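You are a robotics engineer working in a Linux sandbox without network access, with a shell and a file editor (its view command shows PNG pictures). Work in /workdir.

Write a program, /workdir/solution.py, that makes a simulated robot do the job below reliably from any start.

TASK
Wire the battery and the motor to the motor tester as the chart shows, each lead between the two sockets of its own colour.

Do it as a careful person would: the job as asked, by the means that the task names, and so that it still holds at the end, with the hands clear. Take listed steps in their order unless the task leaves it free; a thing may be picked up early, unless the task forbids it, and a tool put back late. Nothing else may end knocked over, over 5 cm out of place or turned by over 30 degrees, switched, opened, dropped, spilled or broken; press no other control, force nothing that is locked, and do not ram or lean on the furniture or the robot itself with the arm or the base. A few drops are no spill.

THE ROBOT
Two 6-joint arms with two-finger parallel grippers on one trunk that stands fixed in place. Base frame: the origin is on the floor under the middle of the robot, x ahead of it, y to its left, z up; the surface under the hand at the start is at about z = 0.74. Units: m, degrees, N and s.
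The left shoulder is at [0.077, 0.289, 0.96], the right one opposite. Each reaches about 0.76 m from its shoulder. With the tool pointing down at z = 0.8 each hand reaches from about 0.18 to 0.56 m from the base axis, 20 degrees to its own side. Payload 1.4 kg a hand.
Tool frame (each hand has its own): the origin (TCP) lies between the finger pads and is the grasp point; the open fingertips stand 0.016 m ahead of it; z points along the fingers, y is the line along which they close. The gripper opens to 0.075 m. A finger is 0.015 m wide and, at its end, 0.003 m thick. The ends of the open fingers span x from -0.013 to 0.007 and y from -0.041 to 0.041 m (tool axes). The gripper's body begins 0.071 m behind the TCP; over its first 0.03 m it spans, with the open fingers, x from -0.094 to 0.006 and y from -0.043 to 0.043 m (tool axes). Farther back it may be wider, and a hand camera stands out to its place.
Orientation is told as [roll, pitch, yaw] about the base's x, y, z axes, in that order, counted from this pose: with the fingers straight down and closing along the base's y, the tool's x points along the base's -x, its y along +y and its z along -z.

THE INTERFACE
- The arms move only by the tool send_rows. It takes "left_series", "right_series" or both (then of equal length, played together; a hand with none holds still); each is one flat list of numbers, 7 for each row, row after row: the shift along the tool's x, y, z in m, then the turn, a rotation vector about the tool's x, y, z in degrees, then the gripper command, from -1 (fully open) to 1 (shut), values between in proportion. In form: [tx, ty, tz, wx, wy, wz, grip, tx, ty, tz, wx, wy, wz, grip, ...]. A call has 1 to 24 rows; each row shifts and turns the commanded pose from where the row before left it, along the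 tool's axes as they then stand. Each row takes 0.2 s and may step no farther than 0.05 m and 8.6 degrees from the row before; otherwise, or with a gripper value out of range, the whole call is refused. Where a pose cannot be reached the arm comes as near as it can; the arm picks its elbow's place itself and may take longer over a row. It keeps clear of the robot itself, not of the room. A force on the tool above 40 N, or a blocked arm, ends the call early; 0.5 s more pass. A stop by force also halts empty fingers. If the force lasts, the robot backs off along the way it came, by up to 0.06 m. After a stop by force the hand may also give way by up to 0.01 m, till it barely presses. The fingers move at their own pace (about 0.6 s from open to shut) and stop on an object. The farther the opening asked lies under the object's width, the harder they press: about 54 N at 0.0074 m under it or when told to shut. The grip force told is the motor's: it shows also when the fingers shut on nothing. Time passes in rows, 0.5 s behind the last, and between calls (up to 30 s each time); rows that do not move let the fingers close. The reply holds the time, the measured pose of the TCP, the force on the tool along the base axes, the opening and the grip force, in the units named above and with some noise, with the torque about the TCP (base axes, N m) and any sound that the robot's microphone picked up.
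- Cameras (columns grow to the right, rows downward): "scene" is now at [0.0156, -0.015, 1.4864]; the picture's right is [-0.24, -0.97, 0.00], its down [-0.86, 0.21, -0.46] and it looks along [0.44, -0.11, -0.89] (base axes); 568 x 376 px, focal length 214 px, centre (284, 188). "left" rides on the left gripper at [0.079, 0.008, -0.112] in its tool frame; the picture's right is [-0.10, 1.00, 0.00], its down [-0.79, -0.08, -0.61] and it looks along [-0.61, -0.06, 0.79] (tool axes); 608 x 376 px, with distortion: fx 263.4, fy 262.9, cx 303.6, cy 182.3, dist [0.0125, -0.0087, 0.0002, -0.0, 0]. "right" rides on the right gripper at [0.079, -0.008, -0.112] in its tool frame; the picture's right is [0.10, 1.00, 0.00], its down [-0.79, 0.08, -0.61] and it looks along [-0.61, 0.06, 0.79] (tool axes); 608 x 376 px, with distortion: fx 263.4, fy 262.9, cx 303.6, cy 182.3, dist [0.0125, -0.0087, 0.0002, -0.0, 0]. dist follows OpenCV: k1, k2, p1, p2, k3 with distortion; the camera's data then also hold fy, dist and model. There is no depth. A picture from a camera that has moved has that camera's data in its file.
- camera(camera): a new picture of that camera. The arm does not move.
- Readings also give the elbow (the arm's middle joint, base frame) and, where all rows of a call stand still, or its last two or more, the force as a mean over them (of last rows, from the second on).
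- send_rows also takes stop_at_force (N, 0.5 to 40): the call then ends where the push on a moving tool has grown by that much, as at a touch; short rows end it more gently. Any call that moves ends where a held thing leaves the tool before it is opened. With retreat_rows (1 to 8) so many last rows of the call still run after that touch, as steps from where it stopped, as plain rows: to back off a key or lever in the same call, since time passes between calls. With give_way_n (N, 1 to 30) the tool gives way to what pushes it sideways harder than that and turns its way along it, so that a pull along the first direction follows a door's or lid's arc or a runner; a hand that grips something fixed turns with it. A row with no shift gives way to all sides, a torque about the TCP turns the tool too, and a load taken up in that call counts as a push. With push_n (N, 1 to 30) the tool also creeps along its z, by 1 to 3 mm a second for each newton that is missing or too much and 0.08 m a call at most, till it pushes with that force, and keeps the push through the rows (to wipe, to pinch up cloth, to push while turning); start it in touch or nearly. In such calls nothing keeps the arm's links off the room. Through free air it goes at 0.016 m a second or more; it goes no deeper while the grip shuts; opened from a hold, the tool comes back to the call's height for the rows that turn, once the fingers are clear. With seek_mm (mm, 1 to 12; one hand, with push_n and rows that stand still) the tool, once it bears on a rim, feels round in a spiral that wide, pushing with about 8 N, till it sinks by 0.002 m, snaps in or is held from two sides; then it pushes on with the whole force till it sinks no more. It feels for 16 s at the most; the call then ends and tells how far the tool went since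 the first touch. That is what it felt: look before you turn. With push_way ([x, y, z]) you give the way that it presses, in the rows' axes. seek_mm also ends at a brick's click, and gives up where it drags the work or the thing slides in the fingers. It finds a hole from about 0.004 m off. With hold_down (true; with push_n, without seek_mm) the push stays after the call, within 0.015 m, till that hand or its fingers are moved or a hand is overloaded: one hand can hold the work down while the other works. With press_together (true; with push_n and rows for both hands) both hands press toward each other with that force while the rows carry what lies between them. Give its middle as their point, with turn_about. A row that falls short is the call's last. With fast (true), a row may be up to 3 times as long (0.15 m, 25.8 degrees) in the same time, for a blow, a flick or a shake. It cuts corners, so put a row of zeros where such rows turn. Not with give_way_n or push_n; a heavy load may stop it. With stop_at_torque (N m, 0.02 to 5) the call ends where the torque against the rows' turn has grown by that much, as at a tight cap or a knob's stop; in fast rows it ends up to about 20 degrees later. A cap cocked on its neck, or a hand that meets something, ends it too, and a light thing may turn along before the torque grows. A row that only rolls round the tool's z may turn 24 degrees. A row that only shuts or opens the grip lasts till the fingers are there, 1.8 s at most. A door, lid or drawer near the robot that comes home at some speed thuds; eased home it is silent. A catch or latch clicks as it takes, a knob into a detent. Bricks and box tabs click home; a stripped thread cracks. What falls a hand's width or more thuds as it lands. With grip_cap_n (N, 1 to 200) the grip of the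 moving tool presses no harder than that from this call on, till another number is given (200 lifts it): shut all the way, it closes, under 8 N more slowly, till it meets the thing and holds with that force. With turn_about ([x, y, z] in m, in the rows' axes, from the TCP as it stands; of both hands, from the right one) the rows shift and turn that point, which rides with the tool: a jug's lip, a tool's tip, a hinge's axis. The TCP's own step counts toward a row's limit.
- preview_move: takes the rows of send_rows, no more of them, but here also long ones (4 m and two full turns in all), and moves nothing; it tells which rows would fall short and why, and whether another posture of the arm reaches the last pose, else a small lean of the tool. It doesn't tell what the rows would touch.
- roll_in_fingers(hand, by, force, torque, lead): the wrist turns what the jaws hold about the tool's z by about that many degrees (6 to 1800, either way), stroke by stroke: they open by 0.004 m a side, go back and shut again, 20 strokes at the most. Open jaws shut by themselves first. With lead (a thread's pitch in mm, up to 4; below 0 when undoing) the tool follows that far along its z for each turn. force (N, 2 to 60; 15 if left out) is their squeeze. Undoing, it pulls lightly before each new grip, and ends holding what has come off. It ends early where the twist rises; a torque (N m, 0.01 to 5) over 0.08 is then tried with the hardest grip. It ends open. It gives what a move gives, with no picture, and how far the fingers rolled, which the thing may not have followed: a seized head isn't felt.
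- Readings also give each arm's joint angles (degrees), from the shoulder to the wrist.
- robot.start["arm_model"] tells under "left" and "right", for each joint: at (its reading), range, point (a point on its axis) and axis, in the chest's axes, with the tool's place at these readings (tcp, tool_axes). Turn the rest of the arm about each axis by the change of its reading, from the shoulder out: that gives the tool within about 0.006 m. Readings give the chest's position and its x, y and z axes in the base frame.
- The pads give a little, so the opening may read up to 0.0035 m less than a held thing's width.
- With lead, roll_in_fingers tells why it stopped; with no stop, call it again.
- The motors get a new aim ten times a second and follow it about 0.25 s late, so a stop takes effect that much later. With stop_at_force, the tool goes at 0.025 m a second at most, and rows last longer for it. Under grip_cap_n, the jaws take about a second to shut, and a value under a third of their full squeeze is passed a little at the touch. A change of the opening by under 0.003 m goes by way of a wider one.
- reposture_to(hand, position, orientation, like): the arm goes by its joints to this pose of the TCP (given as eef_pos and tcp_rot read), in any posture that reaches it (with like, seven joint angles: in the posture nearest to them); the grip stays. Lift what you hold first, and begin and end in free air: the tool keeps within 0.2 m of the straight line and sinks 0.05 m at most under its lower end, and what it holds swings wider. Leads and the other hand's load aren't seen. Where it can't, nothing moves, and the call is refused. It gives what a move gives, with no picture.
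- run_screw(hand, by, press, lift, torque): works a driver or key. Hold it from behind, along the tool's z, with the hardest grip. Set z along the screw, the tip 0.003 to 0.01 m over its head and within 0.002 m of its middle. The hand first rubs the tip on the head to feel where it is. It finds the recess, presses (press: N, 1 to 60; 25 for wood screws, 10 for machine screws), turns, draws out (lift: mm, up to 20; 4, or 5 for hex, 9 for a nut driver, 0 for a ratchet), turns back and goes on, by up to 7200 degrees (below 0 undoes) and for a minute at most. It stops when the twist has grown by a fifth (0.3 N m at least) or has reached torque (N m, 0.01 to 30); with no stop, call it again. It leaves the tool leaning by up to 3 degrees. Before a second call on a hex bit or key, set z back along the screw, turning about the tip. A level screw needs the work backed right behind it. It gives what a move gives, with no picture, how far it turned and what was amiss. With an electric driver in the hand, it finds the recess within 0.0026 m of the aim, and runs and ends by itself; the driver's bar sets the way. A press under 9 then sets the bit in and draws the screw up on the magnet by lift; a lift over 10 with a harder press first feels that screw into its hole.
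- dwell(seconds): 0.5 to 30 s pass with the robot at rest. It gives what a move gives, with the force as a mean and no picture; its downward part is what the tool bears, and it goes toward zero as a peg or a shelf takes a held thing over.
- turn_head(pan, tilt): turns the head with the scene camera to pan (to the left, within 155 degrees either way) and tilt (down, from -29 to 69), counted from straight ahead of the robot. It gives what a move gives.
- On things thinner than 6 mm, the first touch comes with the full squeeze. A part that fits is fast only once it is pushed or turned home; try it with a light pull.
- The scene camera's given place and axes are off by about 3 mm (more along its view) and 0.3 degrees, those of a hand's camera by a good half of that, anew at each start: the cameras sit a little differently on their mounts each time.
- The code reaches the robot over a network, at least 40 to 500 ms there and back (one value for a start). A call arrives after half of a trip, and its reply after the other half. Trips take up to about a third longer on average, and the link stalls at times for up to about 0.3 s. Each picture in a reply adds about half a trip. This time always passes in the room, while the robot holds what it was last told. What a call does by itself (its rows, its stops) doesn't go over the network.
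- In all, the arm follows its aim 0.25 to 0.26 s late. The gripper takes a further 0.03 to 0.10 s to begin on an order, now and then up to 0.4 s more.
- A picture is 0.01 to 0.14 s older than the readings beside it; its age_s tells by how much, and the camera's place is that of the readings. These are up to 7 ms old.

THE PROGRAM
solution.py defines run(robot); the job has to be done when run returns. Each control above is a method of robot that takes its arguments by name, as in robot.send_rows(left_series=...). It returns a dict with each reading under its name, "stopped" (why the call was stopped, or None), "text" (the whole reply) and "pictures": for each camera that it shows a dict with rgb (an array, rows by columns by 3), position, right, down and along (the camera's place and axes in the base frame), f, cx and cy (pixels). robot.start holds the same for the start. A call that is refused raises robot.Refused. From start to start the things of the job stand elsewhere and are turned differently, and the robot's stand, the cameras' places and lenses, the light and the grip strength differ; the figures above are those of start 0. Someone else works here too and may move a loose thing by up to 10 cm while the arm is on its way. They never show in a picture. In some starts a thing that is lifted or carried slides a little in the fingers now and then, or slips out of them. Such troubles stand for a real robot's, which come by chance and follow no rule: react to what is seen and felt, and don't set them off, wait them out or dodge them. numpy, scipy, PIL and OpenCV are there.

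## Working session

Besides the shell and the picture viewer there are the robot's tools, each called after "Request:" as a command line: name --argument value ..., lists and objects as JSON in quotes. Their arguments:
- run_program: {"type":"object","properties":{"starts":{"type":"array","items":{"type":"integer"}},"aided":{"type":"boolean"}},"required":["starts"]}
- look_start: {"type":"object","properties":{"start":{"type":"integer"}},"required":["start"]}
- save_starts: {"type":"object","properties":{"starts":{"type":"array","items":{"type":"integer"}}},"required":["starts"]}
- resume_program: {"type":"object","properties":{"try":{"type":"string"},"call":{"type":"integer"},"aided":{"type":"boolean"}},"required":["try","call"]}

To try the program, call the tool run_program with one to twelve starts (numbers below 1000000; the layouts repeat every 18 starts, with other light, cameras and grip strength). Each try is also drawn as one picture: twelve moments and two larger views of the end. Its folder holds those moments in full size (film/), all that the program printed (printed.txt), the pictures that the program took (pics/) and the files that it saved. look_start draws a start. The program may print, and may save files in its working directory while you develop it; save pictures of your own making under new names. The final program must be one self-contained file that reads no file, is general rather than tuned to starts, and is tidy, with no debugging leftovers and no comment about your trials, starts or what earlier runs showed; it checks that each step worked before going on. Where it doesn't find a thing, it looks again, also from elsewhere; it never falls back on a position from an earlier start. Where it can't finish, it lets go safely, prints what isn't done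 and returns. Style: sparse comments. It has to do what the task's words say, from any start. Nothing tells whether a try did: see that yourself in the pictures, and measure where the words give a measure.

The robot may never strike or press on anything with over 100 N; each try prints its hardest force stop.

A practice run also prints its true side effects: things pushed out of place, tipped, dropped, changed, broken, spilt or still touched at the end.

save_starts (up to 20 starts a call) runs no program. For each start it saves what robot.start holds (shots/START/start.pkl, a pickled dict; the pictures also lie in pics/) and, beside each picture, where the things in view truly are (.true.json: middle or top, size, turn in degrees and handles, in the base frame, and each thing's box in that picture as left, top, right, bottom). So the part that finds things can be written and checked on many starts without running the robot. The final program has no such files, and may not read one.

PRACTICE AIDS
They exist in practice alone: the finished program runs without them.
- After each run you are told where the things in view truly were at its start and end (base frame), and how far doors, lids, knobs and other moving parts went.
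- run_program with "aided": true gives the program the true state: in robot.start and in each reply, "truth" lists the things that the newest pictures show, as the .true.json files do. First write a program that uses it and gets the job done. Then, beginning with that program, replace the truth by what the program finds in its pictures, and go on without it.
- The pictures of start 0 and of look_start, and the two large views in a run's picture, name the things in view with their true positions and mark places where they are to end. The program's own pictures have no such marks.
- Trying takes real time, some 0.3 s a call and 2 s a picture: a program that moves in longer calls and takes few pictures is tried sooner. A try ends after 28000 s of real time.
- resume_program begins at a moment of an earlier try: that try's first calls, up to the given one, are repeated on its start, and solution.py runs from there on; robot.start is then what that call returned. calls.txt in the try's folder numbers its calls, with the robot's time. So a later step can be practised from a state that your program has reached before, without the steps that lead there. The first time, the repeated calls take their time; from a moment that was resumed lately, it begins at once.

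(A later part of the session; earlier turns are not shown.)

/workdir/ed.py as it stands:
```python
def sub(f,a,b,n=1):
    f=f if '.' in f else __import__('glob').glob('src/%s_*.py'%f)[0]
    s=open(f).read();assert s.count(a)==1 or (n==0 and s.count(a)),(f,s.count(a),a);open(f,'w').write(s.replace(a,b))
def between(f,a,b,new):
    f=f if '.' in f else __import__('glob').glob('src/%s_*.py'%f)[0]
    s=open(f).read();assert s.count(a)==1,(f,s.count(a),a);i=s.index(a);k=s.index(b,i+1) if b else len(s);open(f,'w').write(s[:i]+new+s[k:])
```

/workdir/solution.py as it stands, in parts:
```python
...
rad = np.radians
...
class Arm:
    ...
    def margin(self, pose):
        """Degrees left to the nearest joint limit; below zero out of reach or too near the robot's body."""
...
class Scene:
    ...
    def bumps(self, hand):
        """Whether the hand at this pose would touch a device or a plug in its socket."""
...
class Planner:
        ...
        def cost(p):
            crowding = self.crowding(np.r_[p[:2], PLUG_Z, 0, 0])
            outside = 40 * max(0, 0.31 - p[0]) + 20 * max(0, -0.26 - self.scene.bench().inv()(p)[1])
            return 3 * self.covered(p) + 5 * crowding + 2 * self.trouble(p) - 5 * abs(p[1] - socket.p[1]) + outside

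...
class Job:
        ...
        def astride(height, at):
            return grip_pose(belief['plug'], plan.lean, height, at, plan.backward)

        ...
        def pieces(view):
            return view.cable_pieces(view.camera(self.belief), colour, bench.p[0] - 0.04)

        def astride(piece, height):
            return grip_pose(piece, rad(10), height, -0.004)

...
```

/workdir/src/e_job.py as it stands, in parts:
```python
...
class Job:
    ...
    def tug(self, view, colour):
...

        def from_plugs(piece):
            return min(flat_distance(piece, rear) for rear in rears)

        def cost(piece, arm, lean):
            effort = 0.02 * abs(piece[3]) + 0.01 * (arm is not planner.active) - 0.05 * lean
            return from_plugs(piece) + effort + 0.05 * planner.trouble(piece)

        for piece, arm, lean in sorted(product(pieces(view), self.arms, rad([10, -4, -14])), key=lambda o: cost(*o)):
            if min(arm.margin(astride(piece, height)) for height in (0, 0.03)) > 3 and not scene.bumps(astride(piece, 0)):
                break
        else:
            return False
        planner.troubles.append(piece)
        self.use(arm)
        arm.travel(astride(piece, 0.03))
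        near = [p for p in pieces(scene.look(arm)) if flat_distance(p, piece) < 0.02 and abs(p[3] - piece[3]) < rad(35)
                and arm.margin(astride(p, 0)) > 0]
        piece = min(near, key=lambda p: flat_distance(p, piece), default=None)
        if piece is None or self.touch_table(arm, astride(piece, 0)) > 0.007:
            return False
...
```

```bash
cd /workdir && cat src/c_arm.py src/d_scene.py dev.py ev.sh
```

```text
STIFFNESS = np.array([200, 300, 300, 14, 14, 14])  # of the joints, N m per radian
SAFE_LEVEL = TABLE + 0.095
OPENING = 0.019


class Arm:
    """Moves one hand to true poses. Its part of the belief: joint offsets, their slopes, the camera's shift."""

    def __init__(self, robot, side, belief, sounds):
        self.robot, self.side, self.belief, self.sounds = robot, side, belief, sounds
        self.sign = 1 if side == 'left' else -1
        self.chain = Chain(robot.start, side)
        self.mount = self.chain.tool.inv() @ Camera(robot.start['pictures'][side]).pose
        self.balance = np.ones(3), 100.0
        self.grip = -1.0
        self.note(robot.start)
        self.aim, self.last_q = self.read, self.q
        self.middle_q = self.chain.inverse(hand_pose([0.42, 0.12 * self.sign, 0.8], 0, rad(15)))[0]
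        belief.put(side, np.zeros(15), np.r_[rad([1.5, 3, 3, 3, 2, 4]), [0.025] * 6, 0.0015, 0.0015, 0.0035])
        lever = self.chain.jacobian(self.middle_q)[1][:3]
        belief.accept(belief.solve([side], lambda v: lever @ v[side][:6] / 0.007))

    def note(self, reply):
        self.read = Pose(reply[self.side + '_eef_pos'],
                         Rotation.from_euler('xyz', reply[self.side + '_tcp_rot'], degrees=True).as_matrix() @ DOWN)
        self.q = rad(reply[self.side + '_joint angles'])[self.chain.used]
        self.width = reply[self.side + '_grip_width']
        self.listen(reply)

    def listen(self, reply):
        heard = ' '.join(line for line in reply.get('text', '').splitlines() if line.startswith('heard'))
        self.sounds.update(snap=heard.count('snap'), pop=heard.count('pop'))

    def corrected(self, pose, q, error):
        slip = error[:6] + error[6:12] * (q - self.middle_q)
        return self.chain.forward(q + slip)[0] @ self.chain.forward(q)[0].inv() @ pose

    def pose(self, values=None):
        return self.corrected(self.read, self.q, (self.belief if values is None else values)[self.side])

    def joints_for(self, pose):
        """The joint readings at which the hand truly is at pose, and how far short of it it stays."""
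        q, miss = self.chain.inverse(pose)
        error = self.belief[self.side]
        return (q - error[:6] + error[6:12] * self.middle_q) / (1 + error[6:12]), miss

    def command_for(self, pose, push=np.zeros(6)):
        """The soft joints are aimed beyond their places by as much as this push will bend them."""
        q = self.joints_for(pose)[0]
        return self.chain.forward(q + self.chain.jacobian(q)[1].T @ push / STIFFNESS)[0]

    def margin(self, pose):
        """Degrees left to the nearest joint limit; below zero out of reach or too near the robot's body."""
        q, miss = self.joints_for(pose)
        if miss > 5e-4:
            return -1000 * miss
        hand = self.chain.forward(q)[0]
        x, _, z = hand(CAMERA_END)
        if hand.p[0] < 0.215 or x < (0.196 if z < 0.876 else 0.145):
            return -1
        return np.degrees(np.minimum(q - self.chain.limits[:, 0], self.chain.limits[:, 1] - q).min())

    def rows_to(self, goal, step):
        shift, spin = goal.p - self.aim.p, turn_of(self.aim.R.T @ goal.R)
        count = int(np.ceil(max(1, np.linalg.norm(shift) / step, np.linalg.norm(spin) / min(rad(7), 6 * step))))
        rows = [np.r_[(self.aim.R @ turn(spin * k / count)).T @ shift / count, np.degrees(spin) / count, self.grip]
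                for k in range(count)]
        self.aim = goal
        return rows

    def send(self, rows, loaded=False, **options):
        """True if all rows ran. Free of load, the aim that is kept here follows the readings."""
        for k in range(0, len(rows), 24):
            reply = self.robot.send_rows(**{self.side + '_series': np.ravel(rows[k:k + 24]).tolist()}, **options)
            self.note(reply)
            if reply['stopped'] or 'out of reach' in reply['text']:
                self.aim = self.read
                return False
        if not loaded:
            distance, angle = self.aim.apart(self.read)
            self.aim = self.aim.toward(self.read, 1 if distance > 0.01 or angle > rad(2.5) else 0.25)
        return True

    def go(self, *legs, **options):
        """Each leg is a true pose and the length of a row on the way to it."""
        return self.send([row for pose, step in legs for row in self.rows_to(self.command_for(pose), step)], **options)

    def nudge(self, *legs, **options):
        """Like go, but counted from where the hand has stuck."""
        self.aim = self.command_for(self.pose())
        return self.go(*legs, **options)

    def press(self, pose, push, step):
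        return self.send(self.rows_to(self.command_for(pose, push), step), loaded=True)

    def cross_to(self, goal, step, **options):
        """A long straight move, in pieces that each stay within reach."""
        stops = [self.pose(), goal]
        if abs(heading(goal) - heading(stops[0])) > rad(150):
            stops.insert(1, hand_pose((goal.p + stops[0].p) / 2, (heading(goal) + heading(stops[0])) / 2, rad(15)))
        legs = []
        for a, b in zip(stops, stops[1:]):
            distance, angle = a.apart(b)
            count = int(1 + max(distance / 0.085, angle / rad(27)))
            legs += [(a.toward(b, (k + 1) / count), step) for k in range(count)]
        return self.go(*legs, **options)

    def travel(self, goal, width=OPENING):
        """Up, across and down. The fingers go to that width only once they are clear of the leads."""
        here = self.pose()
        if here.p[2] < SAFE_LEVEL - 0.01:
            self.go((here.raised(SAFE_LEVEL), 0.02))
        self.open_to(width)
        for _ in range(2):
            if self.cross_to(goal.raised(SAFE_LEVEL), 0.045):
                break
        if goal.p[2] < SAFE_LEVEL:
            self.go((goal, 0.008))

    def open_to(self, width):
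        self.grip = float(np.clip(1 - 2 * width / FULL_OPEN, -1, 1))

    def move_fingers(self, width, force=200):
        self.open_to(width)
        self.send([np.r_[np.zeros(6), self.grip]], grip_cap_n=force)

    def look(self):
        reply = self.robot.camera(camera=self.side)
        self.listen(reply)
        moved = abs(self.q - self.last_q)
        self.belief.loosen(self.side, np.r_[np.hypot(rad(0.08), 0.012 * moved + 0.004 * moved.max()), np.zeros(9)])
        self.last_q = self.q
        view = View(self, reply['pictures'][self.side])
        self.read = view.read
        return view


Plug = namedtuple('Plug', 'colour values quality crowding cover')
GRIP_AT = -0.015
LANDINGS = (GRIP_AT, -0.019, -0.011, -0.023, -0.007)


def lying(values):
    return plug_pose(values['plug'])


def on_table(values):
    return [(values['plug'][2] - resting(values['plug'], 0, abs(values['plug'][4]))[2]) / 0.0009]


def in_hand(values, group='held'):
    """The held plug in tool axes."""
    return Pose(np.zeros(3), DOWN) @ plug_pose(values[group])


def finger_room(plug, at):
    """Points beside a lying plug that the open fingers pass through."""
    return plug_pose(np.r_[plug[:2], TABLE, plug[3], 0])(
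        [[at + s, side * t, z] for z, near, far in ((0.0025, -0.002, 0.012), (0.013, -0.005, 0.015))
         for s in np.linspace(near, far, 12) for side in (-1, 1) for t in (0.008, 0.0105, 0.013)])


class Scene:
    """What the hands' cameras have shown of the devices and the plugs."""

    def __init__(self, belief):
        self.belief = belief
        self.filled = set()
        self.loose = {colour: [] for colour in COLOURS}
        self.layers = set()
        self.located = set()

    def socket(self, device, colour):
        return socket_pose(self.belief[device], PANELS[device][colour])

    def seated(self, device, colour):
        return self.socket(device, colour).along(-FRONT)

    def full(self, colour):
        return [device for device, c in self.filled if c == colour]

    def empty(self, colour):
        return [device for device, c in SOCKETS if c == colour and (device, c) not in self.filled]

    def unfinished(self):
        return [colour for colour in COLOURS if self.empty(colour)]

    def bench(self):
        return socket_pose(self.belief['tester'], 0)

    def look(self, arm, radius=20):
        """A new picture, with the hand's pose corrected by the sockets in it."""
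        view, self.located = arm.look(), set()
        if arm.grip == 1:
            self.mask(view, view.own_camera(self.belief), in_hand(self.belief)(plug_hull(0.001)))
            self.mask(view, view.own_camera(self.belief), in_hand(self.belief)(pin_hull()))
        self.track_rings(view, radius)
        self.mask_seated(view, view.past_fingers, self.belief, 0.002)
        return view

    def mask_seated(self, view, free, values, margin):
        view.free = free.copy()
        for socket in self.filled:
            self.mask(view, view.camera(values), self.seated(*socket)(plug_hull(margin)))

    @staticmethod
    def mask(view, camera, points):
        ahead = camera.pose.inv()(points)[:, 2] > 0.02
        if ahead.sum() > 2:
            view.hide(camera.pixels(points[ahead]))

    def track_rings(self, view, radius):
        belief = self.belief
        rings = view.rings_in_sight(belief, [device for device in PANELS if device in belief])
        if not rings:
            return

        def places(values):
            return [socket_pose(values[device], PANELS[device][colour]) for device, colour in rings]

        def middles(values):
            return view.camera(values).pixels(np.array([pose.p for pose in places(values)]))

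        def residuals(values):
            camera, poses = view.camera(values), places(values)
            return np.concatenate([outline.residuals(camera, poses[k]) for k, outline in outlines])

        shift, score = view.ring_shift(belief, rings, radius)
        names = [view.arm.side] + sorted({device for device, _ in rings})
        seen = middles(belief) + shift * (score > 0.15)
        fit, free = belief.solve(names, lambda v: (middles(v) - seen).ravel() / 1.5), view.free
        for reach in (5, 3, 2):
            self.mask_seated(view, free, fit.values, 0.0005)
            outlines = [(k, outline) for k, pose in enumerate(places(fit.values))
                        for outline in view.socket_edges(view.camera(fit.values), pose, rings[k][1], reach)]
            if sum(outline.weights.sum() for _, outline in outlines) < 7:
                return
            fit = belief.solve(names, residuals, fit)
        belief.accept(fit)
        self.located = {rings[k][0] for k, _ in outlines}

    def spot_devices(self, view):
        """The tester is known by its row of colours, the others by the rings to its left and right."""
        belief = self.belief
        for _ in range(2):
            blobs = {c: view.ring_blobs(belief, c) for c in ('red', 'blue', 'yellow', 'orange')}
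            triples = [(y, b - o) for y, b, o in product(blobs['yellow'], blobs['blue'], blobs['orange'])
                       if np.linalg.norm((b + o) / 2 - y) < 0.005 and 0.044 < np.linalg.norm(b - o) < 0.07
                       and b[1] > o[1]]
            if 'tester' in belief:
                break
            for middle, span in triples:
                if any(np.linalg.norm(middle + span * 96 / 56 - red) < 0.016 for red in blobs['red']):
                    panel = np.r_[(middle + span * 34 / 56)[:2], np.arctan2(-span[0], span[1])]
                    belief.put('tester', panel, [0.03, 0.03, 0.2])
                    self.track_rings(view, 20)
                    break
            else:
                return
        bench, yellows = self.bench(), [middle for middle, _ in triples]
        for device, places, offset, sign in (('motor', yellows, 0, -1), ('battery', blobs['red'], 0.014, 1)):
            for place in places:
                ahead, left, _ = bench.inv()(place)
                if device not in belief and abs(ahead) < 0.04 and 0.11 < sign * left < 0.3:
                    panel = np.r_[(place - offset * bench.R[:, 1])[:2], belief['tester'][2]]
                    belief.put(device, panel, [0.02, 0.02, 0.04])
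                    parallel = belief.solve([device, 'tester'], lambda v: (v[device][2:] - v['tester'][2:]) / 0.01)
                    belief.accept(parallel)
                    self.track_rings(view, 20)

    def find_plugs(self, view, colour, least):
        camera, found = view.camera(self.belief), []
        for score, guess in view.plug_guesses(camera, colour, self.bench().p[0] + 0.09):
            quality = 0
            for pitch in (0, rad(18)):
                spread = [0.004, 0.004, 0.0015, 0.15, 0.02 + 0.25 * pitch]
                self.belief.put('plug', resting(guess, guess[3], pitch), spread)
                fit, match = view.fit_plug(self.belief, ['plug'], lying, colour, extra=on_table)
                if match > quality + 0.12 or pitch == 0:
                    quality, values = match, fit.values['plug']
            if (score + quality) / 2 > least and not any(overlap(values, other.values) for other in found):
                crowding = min(view.clutter(camera, finger_room(values, at), values) for at in LANDINGS)
                cover = view.cover(camera, plug_pose(values), colour)
                found.append(Plug(colour, values, (score + quality) / 2, crowding, cover))
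        return found

    def scan(self, view, colours, least=0.66):
        """Renews the lists of loose plugs where this picture shows the table."""
        camera = view.camera(self.belief)
        for device, near, far, half, height in BOXES:
            self.mask(view, camera, socket_pose(self.belief[device], 0)(
                [[x, y, z + TABLE - SOCKET_Z] for x in (near, far) for y in (-half, half) for z in (0, height)]))
        for colour in colours:
            found = self.find_plugs(view, colour, least)
            unseen = [old for old in self.loose[colour]
                      if not view.shows(camera, plug_pose(old.values)([[BOOT, 0, 0], [0, 0, 0], [TIP, 0, 0]])).all()
                      and not any(np.linalg.norm(old.values[:2] - new.values[:2]) < 0.015 for new in found)]
            self.loose[colour] = sorted(found + unseen, key=lambda plug: -plug.quality)[:len(self.empty(colour))]

    def depth_seen(self, view, device, colour):
        """How deep the pin is in this socket: 0 if the plug is gone, None if the picture does not tell."""
        view.free = view.past_fingers.copy()
        camera, socket = view.camera(self.belief), self.socket(device, colour)
        body = socket([[s, t, 0.003] for s in np.linspace(-0.026, -0.014, 6) for t in (-0.002, 0, 0.002)])
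        in_view = view.shows(camera, np.vstack([body, socket.along(-0.04).p])).all()
        if not in_view or socket.apart(camera.pose)[0] > 0.29:
            return None
        if sample(view.maps[colour], camera.pixels(body)).mean() < 0.4:
            return 0 if sample(view.maps['mat'] + view.maps['panel'], camera.pixels(body)).mean() > 0.5 else None
        view.hide(camera.pixels(socket(circle(RING + 0.001, 12))))
        view.hide(camera.pixels(socket([[s, t, 0] for s in (-0.008, 0.02) for t in (-0.004, 0.004)])))
        best = 0.55, None
        for depth in (0.0135, 0.009, 0.0045):
            self.belief.put('seat', [depth - TIP, 0, 0, 0, 0], [0.003, 0.0004, 0.0003, 0.02, 0.01])
            fit, quality = view.fit_plug(self.belief, ['seat'], lambda v: socket @ plug_pose(v['seat']), colour)
            if quality > best[0]:
                best = quality + 0.1, fit.values['seat'][0] + TIP
        return best[1]

    def exposure(self, point, colour):
        """How surely this lead, once plugged in, hangs over that point."""
        ends = [self.bench().inv()(self.socket(*socket).p)[1] for socket in SOCKETS if socket[1] == colour]
        ahead, left, _ = self.bench().inv()(point)
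        return ramp(min(left - min(ends), max(ends) - left), -0.03, 0.01) * ramp(ahead, -0.19, -0.14)

    def overhang(self, point, sockets):
        """How surely plugs in these sockets would bar the way down to that point."""
        places = [self.socket(*socket).inv()(point) for socket in sockets]
        return max([ramp(abs(left), 0.05, 0.025) * ramp(ahead, -0.11, -0.06) for ahead, left, _ in places], default=0)

    def bumps(self, hand):
        """Whether the hand at this pose would touch a device or a plug in its socket."""
        points = hand(HAND)
        for device, near, far, half, height in BOXES:
            x, y, z = socket_pose(self.belief[device], 0).inv()(points).T
            if np.any((x > near - 0.003) & (x < far) & (abs(y) < half + 0.003) & (z + SOCKET_Z - TABLE < height)):
                return True
        for socket in self.filled:
            x, y, z = self.seated(*socket).inv()(points).T
            if np.any((x > REAR) & (x < FRONT) & (abs(y) < BODY_R) & (z < BODY_R)):
                return True
        return False


# ---- development hooks
import pickle as _pk, time as _tm, traceback as _tb
np.set_printoptions(precision=4, suppress=True, linewidth=220)
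_LOG=[];_TXT=[];_ST={'calls':0,'truth':None,'t':0,'job':None}
import os as _os
_OUT=open('trace.txt','w');_os.makedirs('log',exist_ok=True)
import builtins as _bi
def print(*a):
    _bi.print(*a,file=_OUT,flush=True)
    if str(a[0]).startswith(('END','Not ','Stopped')):_bi.print(*a)
def _mm(v): return np.round(np.asarray(v)*1000,1)
def _pv(v): return '(%.0f %.0f %.1f y%.0f p%.1f)'%(v[0]*1e3,v[1]*1e3,v[2]*1e3,np.degrees(v[3]),np.degrees(v[4]))
def _truth(colour=None):
    T=_ST['truth'] or []
    return ' '.join('%s[%.0f %.0f %.0f y%.0f t%.0f]'%(t['name'][:3],*(np.array(t['centre'])*1e3),t['yaw']+90,t['tilt']) for t in T if 'plug' in t['name'] and (colour is None or colour in t['name']))
class _Robot:
    def __init__(s,r): _ST['Refused']=r.Refused;s._r=r;s.start=r.start;s.Refused=r.Refused;_ST['truth']=r.start.get('truth')
    def __getattr__(s,n):
        f=getattr(s._r,n)
        def call(**k):
            r=f(**k);_ST['calls']+=1
            if r.get('truth') is not None:_ST['truth']=r['truth']
            if n=='send_rows':
                side='left' if 'left_series' in k else 'right'
                _ST['F']=r[side+'_force'];_ST['t']=r['time_s']
                extra=[l for l in r['text'].split('\n') if not l.startswith(('time_s','left_','right_','chest','head',"left joints","right joints",'stops so far')) and 'as much as was asked' not in l]
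                _TXT.append((_ST['calls'],k,r['text']))
                if extra or np.linalg.norm(r[side+'_force'])>22:print('      #%d'%_ST['calls'],side,extra,r[side+'_force'])
            return r
        return call
_look=Arm.look
def _l(self):
    v=_look(self);j=_ST['job']
    _LOG.append(dict(side=self.side,pic={k:x for k,x in v.picture.items()},q=v.q,width=v.width,call=_ST['calls'],mean=self.belief.mean.copy(),cov=self.belief.cov.astype(np.float64),index=dict(self.belief.index),filled=set(j.scene.filled),truth=_ST['truth'],balance=self.balance,where=[f.name for f in _tb.extract_stack()[-5:-1]]))
    _LOG[-1]['pic']['rgb']=cv2.imencode('.png',v.picture['rgb'])[1]
    _pk.dump(_LOG[-1],open('log/%04d.pkl'%(len(_LOG)-1),'wb'));_LOG[-1]=None
    return v
Arm.look=_l
def _wrap(cls,name,before=None,after=None):
    f=getattr(cls,name)
    def g(self,*a,**k):
        if before:before(self,*a,**k)
        r=f(self,*a,**k)
        if after:after(self,r,*a,**k)
        return r
    setattr(cls,name,g)
def _n(): return '#%d p%d'%(_ST['calls'],len(_LOG)-1)
_wrap(Job,'survey',after=lambda s,r:print(_n(),'survey',r,{d:s.belief[d] for d in PANELS if d in s.belief}))
_wrap(Scene,'scan',after=lambda s,r,v,cs,*a,**k:print('   ',_n(),'scan',v.arm.side,' '.join('%s(%.0f %.0f y%.0f%s q%.2f c%.2f v%.2f)'%(c[:3],p.values[0]*1e3,p.values[1]*1e3,np.degrees(p.values[3]),' p%.0f'%np.degrees(p.values[4]) if p.values[4]>0.1 else '',p.quality,p.crowding,p.cover) for c in cs for p in s.loose[c])))
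_wrap(Job,'carry_out',before=lambda s,p:print(_n(),'t=%.0f PLAN'%_ST['t'],p.arm.side,p.plug.colour,_pv(p.plug.values),'lean %.0f'%np.degrees(p.lean),'back' if p.backward else '',p.device,'' if p.spot is None else 'RELAY '+_pv(p.spot),'cost %.1f'%p.cost,_truth(p.plug.colour)))
_wrap(Job,'follow',after=lambda s,r,v,c,*a:print('   ',_n(),'follow',r,_pv(s.belief['plug'])))
_wrap(Job,'close_on',before=lambda s,arm,*a:_ST.update(h=tip_height(arm.pose())),after=lambda s,r,arm:print('   ',_n(),'close',r,'h %.1f'%(_ST['h']*1e3),'w %.1f'%(arm.width*1e3)))
_wrap(Job,'pick_up',after=lambda s,r,p:r or print('   ',_n(),'PICK FAILED h %.1f'%(tip_height(p.arm.pose())*1e3),_truth(p.plug.colour)))
_wrap(Job,'watch',after=lambda s,r,arm,c,*a,**k:print('   ',_n(),'watch','TOUCH' if k else 'near' if a else 'far','q%.2f'%r,_pv(s.belief['held']),'w %.1f'%(arm.width*1e3),'world',_pv(plug_values(arm.pose()@in_hand(s.belief))),_truth(c)))
_wrap(Job,'push',before=lambda s,arm,so,*a,**k:_ST.update(tip=s.pin_tip(arm,so)),after=lambda s,r,arm,so,d,F,*a,**k:print('   ',_n(),'push',F,'from',_mm(_ST['tip']),'depth %.1f'%(r*1e3),_mm(s.pin_tip(arm,so)),_ST['F']))
_wrap(Job,'plug_in',after=lambda s,r,arm,n:print('   ',_n(),('IN' if n in s.snapped else 'IN WITHOUT SNAP') if r else 'PLUG_IN FAILED',n,_truth(n[1])))
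_wrap(Job,'recover',before=lambda s,c:print(_n(),'t=%.0f RECOVER'%_ST['t'],c,_truth(c)))
_wrap(Job,'tug',before=lambda s,v,c:print(_n(),'TUG',c,_truth(c)),after=lambda s,r,v,c:print(_n(),'tug done',c,_truth(c)))
_wrap(Job,'draw_out',before=lambda s,n:print(_n(),'DRAW_OUT',n,_truth(n[1])),after=lambda s,r,n:print(_n(),'draw done',_truth(n[1])))
_wrap(Job,'hoist',before=lambda s,a,n:print(_n(),'HOIST',n))
_wrap(Job,'unplug',after=lambda s,r,a,n:print(_n(),'UNPLUG',n,r))
_wrap(Job,'inspect',before=lambda s,n:print(_n(),'t=%.0f INSPECT'%_ST['t'],len(n)))
_wrap(Scene,'depth_seen',after=lambda s,r,v,d,c:r is None or print('   ',_n(),'depth',d,c,'%.1f'%(r*1e3)))
_wrap(Job,'touch_table',after=lambda s,r,arm,p:abs(r)<0.003 or print('   ',_n(),'TOUCH HIGH %.1f'%(r*1e3)))
_wrap(Job,'put_aside',before=lambda s,arm,c,n:print('   ',_n(),'ASIDE',c))
_wrap(Job,'bring',after=lambda s,r,arm,*a:r or print('   ',_n(),'BRING FAILED w %.1f'%(arm.width*1e3)))
_wrap(Job,'push_again',before=lambda s,arm,l,n,d:print('   ',_n(),'AGAIN',n,'%.1f'%(d*1e3),s.unlatched()))
_wrap(View,'crossings',after=lambda s,r,*a:r and print('   ',_n(),'layers',r))
_wrap(View,'sight_fingers',after=lambda s,r:print('   ',_n(),'fingers',r,_mm(s.arm.belief[s.arm.side][12:])))
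_wrap(Arm,'move_fingers',after=lambda s,r,w,f=200:f<200 and print('   ',_n(),'soft w %.1f'%(s.width*1e3)))
def _cap(s,*a):
    if _ST['t']>_CAP: raise _ST['Refused']('time cap')
_CAP=2200
_wrap(Planner,'choose',before=_cap)
_init=Job.__init__
def _i(self,robot): _ST['job']=self;_init(self,robot)
Job.__init__=_i
_run=run
def run(robot):
    t=_tm.time();c=_tm.process_time()
    try:_run(_Robot(robot))
    finally:
        import sys as _sy
        _pk.dump(dict(n=len(_LOG),txt=_TXT,start={k:v for k,v in robot.start.items()}),open('log.pkl','wb'))
        print('END calls',_ST['calls'],'pictures',len(_LOG),'filled',len(_ST['job'].scene.filled),'real %.0f cpu %.0f'%(_tm.time()-t,_tm.process_time()-c))
#!/bin/bash
# key events of a run
grep -E "PLAN|HOIST|UNPLUG|FAILED|RECOVER|TUG|DRAW_OUT|INSPECT|ASIDE|AGAIN|TOUCH HIGH|WITHOUT|reach|stop|pop|thud|close False" runs/$1/trace.txt | sed -E 's/ 74[0-9]\.[0-9] / /; s/cost [0-9.]+//; s/ +/ /g' | cut -c1-${2:-150}
```

```bash
cd /workdir && cat src/a_geom.py
```

```text
"""Wires the battery and the motor to the motor tester with the five banana leads."""
from collections import ChainMap, Counter, namedtuple
from itertools import combinations, permutations, product

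import cv2
import numpy as np
from scipy.spatial.transform import Rotation

TABLE = 0.74
SOCKET_Z = TABLE + 0.030
PLUG_Z = TABLE + 0.006
RING, HOLE = 0.0095, 0.0028

# Sockets on each front panel, in m to the left of its middle.
PANELS = {
    'battery': {'red': 0.014, 'black': -0.014},
    'tester': {'red': 0.062, 'black': 0.034, 'blue': -0.006, 'yellow': -0.034, 'orange': -0.062},
    'motor': {'blue': 0.028, 'yellow': 0.0, 'orange': -0.028},
}
COLOURS = tuple(PANELS['tester'])
SOCKETS = [(device, colour) for device in PANELS for colour in PANELS[device]]

# Boxes round the devices: from and to behind the panel, half width, height.
BOXES = [
    ('battery', 0.0, 0.03, 0.036, 0.048), ('battery', 0.03, 0.11, 0.052, 0.055),
    ('tester', 0.0, 0.09, 0.085, 0.048),
    ('motor', 0.0, 0.03, 0.05, 0.048), ('motor', 0.025, 0.13, 0.035, 0.095),
]

# A plug along its own x axis, and its radii.
BOOT, REAR, FRONT, TIP = -0.031, -0.021, 0.007, 0.0215
BODY_R, PIN_R, BOOT_R = 0.006, 0.002, (0.0041, 0.0025)
PIN = TIP - FRONT
CABLE_Z = TABLE + 0.0023

# Convex pieces of a finger in tool axes, y counted from its pad.
FINGER = (
    1e-3 * np.array([[5.5, 0, 16], [-5.8, 0, 16], [5.5, 2.7, 16], [-5.8, 2.7, 16],
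                     [6, 0, -4], [-22.4, 0, -4], [6, 5.9, -4], [-22.4, 5.9, -4]]),
    1e-3 * np.array([[6, 0, -4], [-23, 0, -4], [6, 6.5, -4], [-23, 6.5, -4],
                     [7, 0, -52], [-75, 0, -52], [7, 26, -52], [-75, 26, -52]]),
)
GRIPPER_BODY = 1e-3 * np.array([[x, y, z] for x in (-90, 7) for y in (-62, 62) for z in (-54, -110)])
HAND = 1e-3 * np.array(  # points on the fingers' edges, the body and the camera
    [[x, side * y, z] for z in range(16, -56, -4) for side in (-1, 1) for y in (9.5, 12.5 + 0.28 * (16 - z))
     for x in np.linspace(6, -5.8 - 0.95 * (16 - z), 4)]
    + [[x, y, -54] for x in (-90, 6) for y in (-62, 0, 62)]
    + [[x, y, z] for x, z in ((60, -125), (100, -98), (115, -118)) for y in (-32, 0, 32)])
CAMERA_END = np.array([0.085, 0.0, -0.112])
FINGERTIP = np.array([[0.0055, 0.0, 0.016], [-0.0058, 0.0, 0.016]])  # its rear and front corner
FULL_OPEN = 0.075
DOWN = np.diag([-1.0, 1.0, -1.0])
UP = np.array([0.0, 0.0, 1.0])
rad = np.radians


def unit(v):
    return v / np.linalg.norm(v, axis=-1, keepdims=True)


def ramp(x, zero, one):
    return np.clip((x - zero) / (one - zero), 0, 1)


def wrap(angle):
    return (angle + np.pi) % (2 * np.pi) - np.pi


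def turn(vector):
    return cv2.Rodrigues(np.asarray(vector, float))[0]


def turn_of(R):
    return Rotation.from_matrix(R).as_rotvec()


def axes(yaw, pitch=0.0):
    cy, sy, cp, sp = np.cos(yaw), np.sin(yaw), np.cos(pitch), np.sin(pitch)
    return np.array([[cy * cp, -sy, cy * sp], [sy * cp, cy, sy * sp], [-sp, 0, cp]])


def nearest_rotation(M):
    u, _, vt = np.linalg.svd(np.asarray(M, float))
    return u @ vt


class Pose:
    def __init__(self, p, R):
        self.p, self.R = np.asarray(p, float), R

    def __matmul__(self, other):
        return Pose(self.p + self.R @ other.p, self.R @ other.R)

    def __call__(self, points):
        return self.p + np.asarray(points) @ self.R.T

    def inv(self):
        return Pose(-self.R.T @ self.p, self.R.T)

    def shifted(self, d):
        return Pose(self.p + d, self.R)

    def along(self, distance):
        return self.shifted(self.R[:, 0] * distance)

    def raised(self, level):
        return self.shifted(UP * max(0, level - self.p[2]))

    def toward(self, other, part):
        return Pose(self.p + part * (other.p - self.p), self.R @ turn(part * turn_of(self.R.T @ other.R)))

    def apart(self, other):
        """Distance and angle to another pose."""
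        return np.linalg.norm(other.p - self.p), np.linalg.norm(turn_of(self.R.T @ other.R))


def hand_pose(p, yaw, lean):
    """The hand points down, its fingers leaning forward along yaw."""
    return Pose(p, axes(yaw, -lean) @ DOWN)


def heading(hand):
    return np.arctan2(-hand.R[0, 1], hand.R[1, 1])


def plug_pose(v):
    return Pose(v[:3], axes(v[3], v[4]))


def resting(place, yaw, pitch):
    """Values of a plug on the table, its rear lifted by its cable."""
    return np.r_[place[:2], PLUG_Z + 0.006 * pitch, yaw, pitch]


def plug_values(pose):
    a = pose.R[:, 0]
    return np.r_[pose.p, np.arctan2(a[1], a[0]), -np.arcsin(a[2])]


def socket_pose(panel, offset):
    """At the mouth of the hole, x pointing into it."""
    R = axes(panel[2])
    return Pose(np.array([panel[0], panel[1], SOCKET_Z]) + offset * R[:, 1], R)


class Camera:
    def __init__(self, picture, pose=None):
        self.picture = picture
        self.pose = pose or Pose(picture['position'], nearest_rotation(
            np.array([picture['right'], picture['down'], picture['along']]).T))
        self.f = np.array([picture['f'], picture.get('fy', picture['f'])])
        self.c = np.array([picture['cx'], picture['cy']])
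        self.k = picture.get('dist', (0.0, 0.0))

    def bulge(self, n):
        r = np.minimum((n * n).sum(-1, keepdims=True), 2.5)
        return 1 + self.k[0] * r + self.k[1] * r * r

    def pixels(self, points):
        q = (points - self.pose.p) @ self.pose.R
        n = q[..., :2] / np.maximum(q[..., 2:], 1e-3)
        return n * self.bulge(n) * self.f + self.c

    def on_level(self, uv, z):
        n = (np.asarray(uv, float) - self.c) / self.f
        d = np.append(n / self.bulge(n), 1) @ self.pose.R.T
        return self.pose.p + d * (z - self.pose.p[2]) / min(d[2], -1e-3)


class Chain:
    """Kinematics of one arm."""

    def __init__(self, start, side):
        model = start['arm_model'][side]
        chest = Pose(start['chest position'], np.array(start['chest axes'], float).T)
        self.used = [i for i, a in enumerate(model['axis']) if np.any(a)]
        self.home = rad(model['at'])[self.used]
        self.limits = rad(model['range'])[self.used]
        self.limits[2, 0] += rad(18)  # the elbow stays bent
        self.points = chest(np.array(model['point'])[self.used])
        self.axes = unit(np.array(model['axis'])[self.used] @ chest.R.T)
        self.tool = Pose(chest(model['tcp']), nearest_rotation(chest.R @ np.array(model['tool_axes']).T))

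    def forward(self, q):
        R, t, points, ways = np.eye(3), np.zeros(3), [], []
        for p, a, d in zip(self.points, self.axes, q - self.home):
            points.append(R @ p + t)
            ways.append(R @ a)
            Q = turn(ways[-1] * d)
            R, t = Q @ R, Q @ (t - points[-1]) + points[-1]
        return Pose(t, R) @ self.tool, np.array(points), np.array(ways)

    def jacobian(self, q):
        pose, points, ways = self.forward(q)
        return pose, np.c_[np.cross(ways, pose.p - points), ways].T

    def inverse(self, goal):
        """The joint angles that come nearest to a pose, and how far short of it they stay."""
        q, scale, (low, high) = self.home, np.array([1, 1, 1, 0.2, 0.2, 0.2]), self.limits.T
        best = q, np.inf
        for _ in range(30):
            pose, J = self.jacobian(q)
            J = J * scale[:, None]
            miss = np.r_[goal.p - pose.p, turn_of(goal.R @ pose.R.T)] * scale
            best = min(best, (q, np.linalg.norm(miss)), key=lambda pair: pair[1])
            for _ in range(2):
                step = np.linalg.solve(J.T @ J + (1e-5 + 0.05 * miss @ miss) * np.eye(6), J.T @ miss)
                J[:, (q <= low) & (step < 0) | (q >= high) & (step > 0)] = 0
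            if abs(step).max() < 5e-5:
                break
            q = np.clip(q + step * min(1, 0.4 / abs(step).max()), low, high)
        return best


Fit = namedtuple('Fit', 'values z H rows root')


class Belief:
    """One Gaussian over named groups of unknowns."""

    def __init__(self):
        self.mean, self.cov, self.index = np.zeros(0), np.zeros((0, 0)), {}

    def __contains__(self, name):
        return name in self.index

    def __getitem__(self, name):
        return self.mean[self.index[name]]

    def put(self, name, mean, spread):
        if name not in self.index:
            self.index[name] = len(self.mean) + np.arange(len(mean))
            self.mean, self.cov = np.pad(self.mean, (0, len(mean))), np.pad(self.cov, (0, len(mean)))
        i = self.index[name]
        self.mean[i] = mean
        self.cov[i, :] = self.cov[:, i] = 0
        self.loosen(name, spread)

    def loosen(self, name, spread):
        i = self.index[name]
        self.cov[i, i] += np.square(spread)

    def solve(self, names, residuals, guess=None):
        """Best values of these groups given residuals(values), which are in standard deviations."""
        i = np.concatenate([self.index[n] for n in names])
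        cuts = np.cumsum([len(self.index[n]) for n in names])[:-1]
        root = np.linalg.cholesky(self.cov[np.ix_(i, i)] + 1e-14 * np.eye(len(i)))

        def values(z):
            return ChainMap(dict(zip(names, np.split(self.mean[i] + root @ z, cuts))), self)

        z = np.zeros(len(i)) if guess is None else guess.z
        for _ in range(3):
            r = residuals(values(z))
            J = np.array([residuals(values(z + 1e-4 * e)) - r for e in np.eye(len(i))]).T / 1e-4
            step = np.zeros(len(i))
            for width in (8, 4, 2, 1, 1):
                weighted = J.T / (1 + ((r + J @ step) / width) ** 2)
                H = weighted @ J + np.eye(len(i))
                step = -np.linalg.solve(H, weighted @ r + z)
            z = z + step
            if step @ H @ step < 0.3:
                break
        return Fit(values(z), z, H, i, root)

    def accept(self, fit):
        gain = np.linalg.solve(fit.root, self.cov[fit.rows]).T
        self.mean = self.mean + gain @ fit.z
        self.cov = self.cov - gain @ (np.eye(len(fit.z)) - np.linalg.inv(fit.H)) @ gain.T
```

```bash
cd /workdir && python3 - <<'E'
from ed import *
sub('e',"""        for piece, arm, lean in sorted(product(pieces(view), self.arms, rad([10, -4, -14])), key=lambda o: cost(*o)):
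            if min(arm.margin(astride(piece, height)) for height in (0, 0.03)) > 3 and not scene.bumps(astride(piece, 0)):
                break
""","""        for piece, arm, lean in sorted(product(pieces(view), self.arms, rad([10, -4, -14])), key=lambda o: cost(*o)):
            low, high = astride(piece, 0), astride(piece, 0.03)
            if arm.margin(low) > 3 and arm.margin(high) > 3 and not scene.bumps(low):
                break
""")
E
cat src/*.py dev.py > solution.py && python3 -m pyflakes solution.py 2>/dev/null | head; python3 -c "import ast;ast.parse(open('solution.py').read())"; awk 'length>120{print FILENAME": "FNR}' src/*.py; mkdir -p old/src6 && cp src/*.py old/src6/
```

```text
(no output)
```

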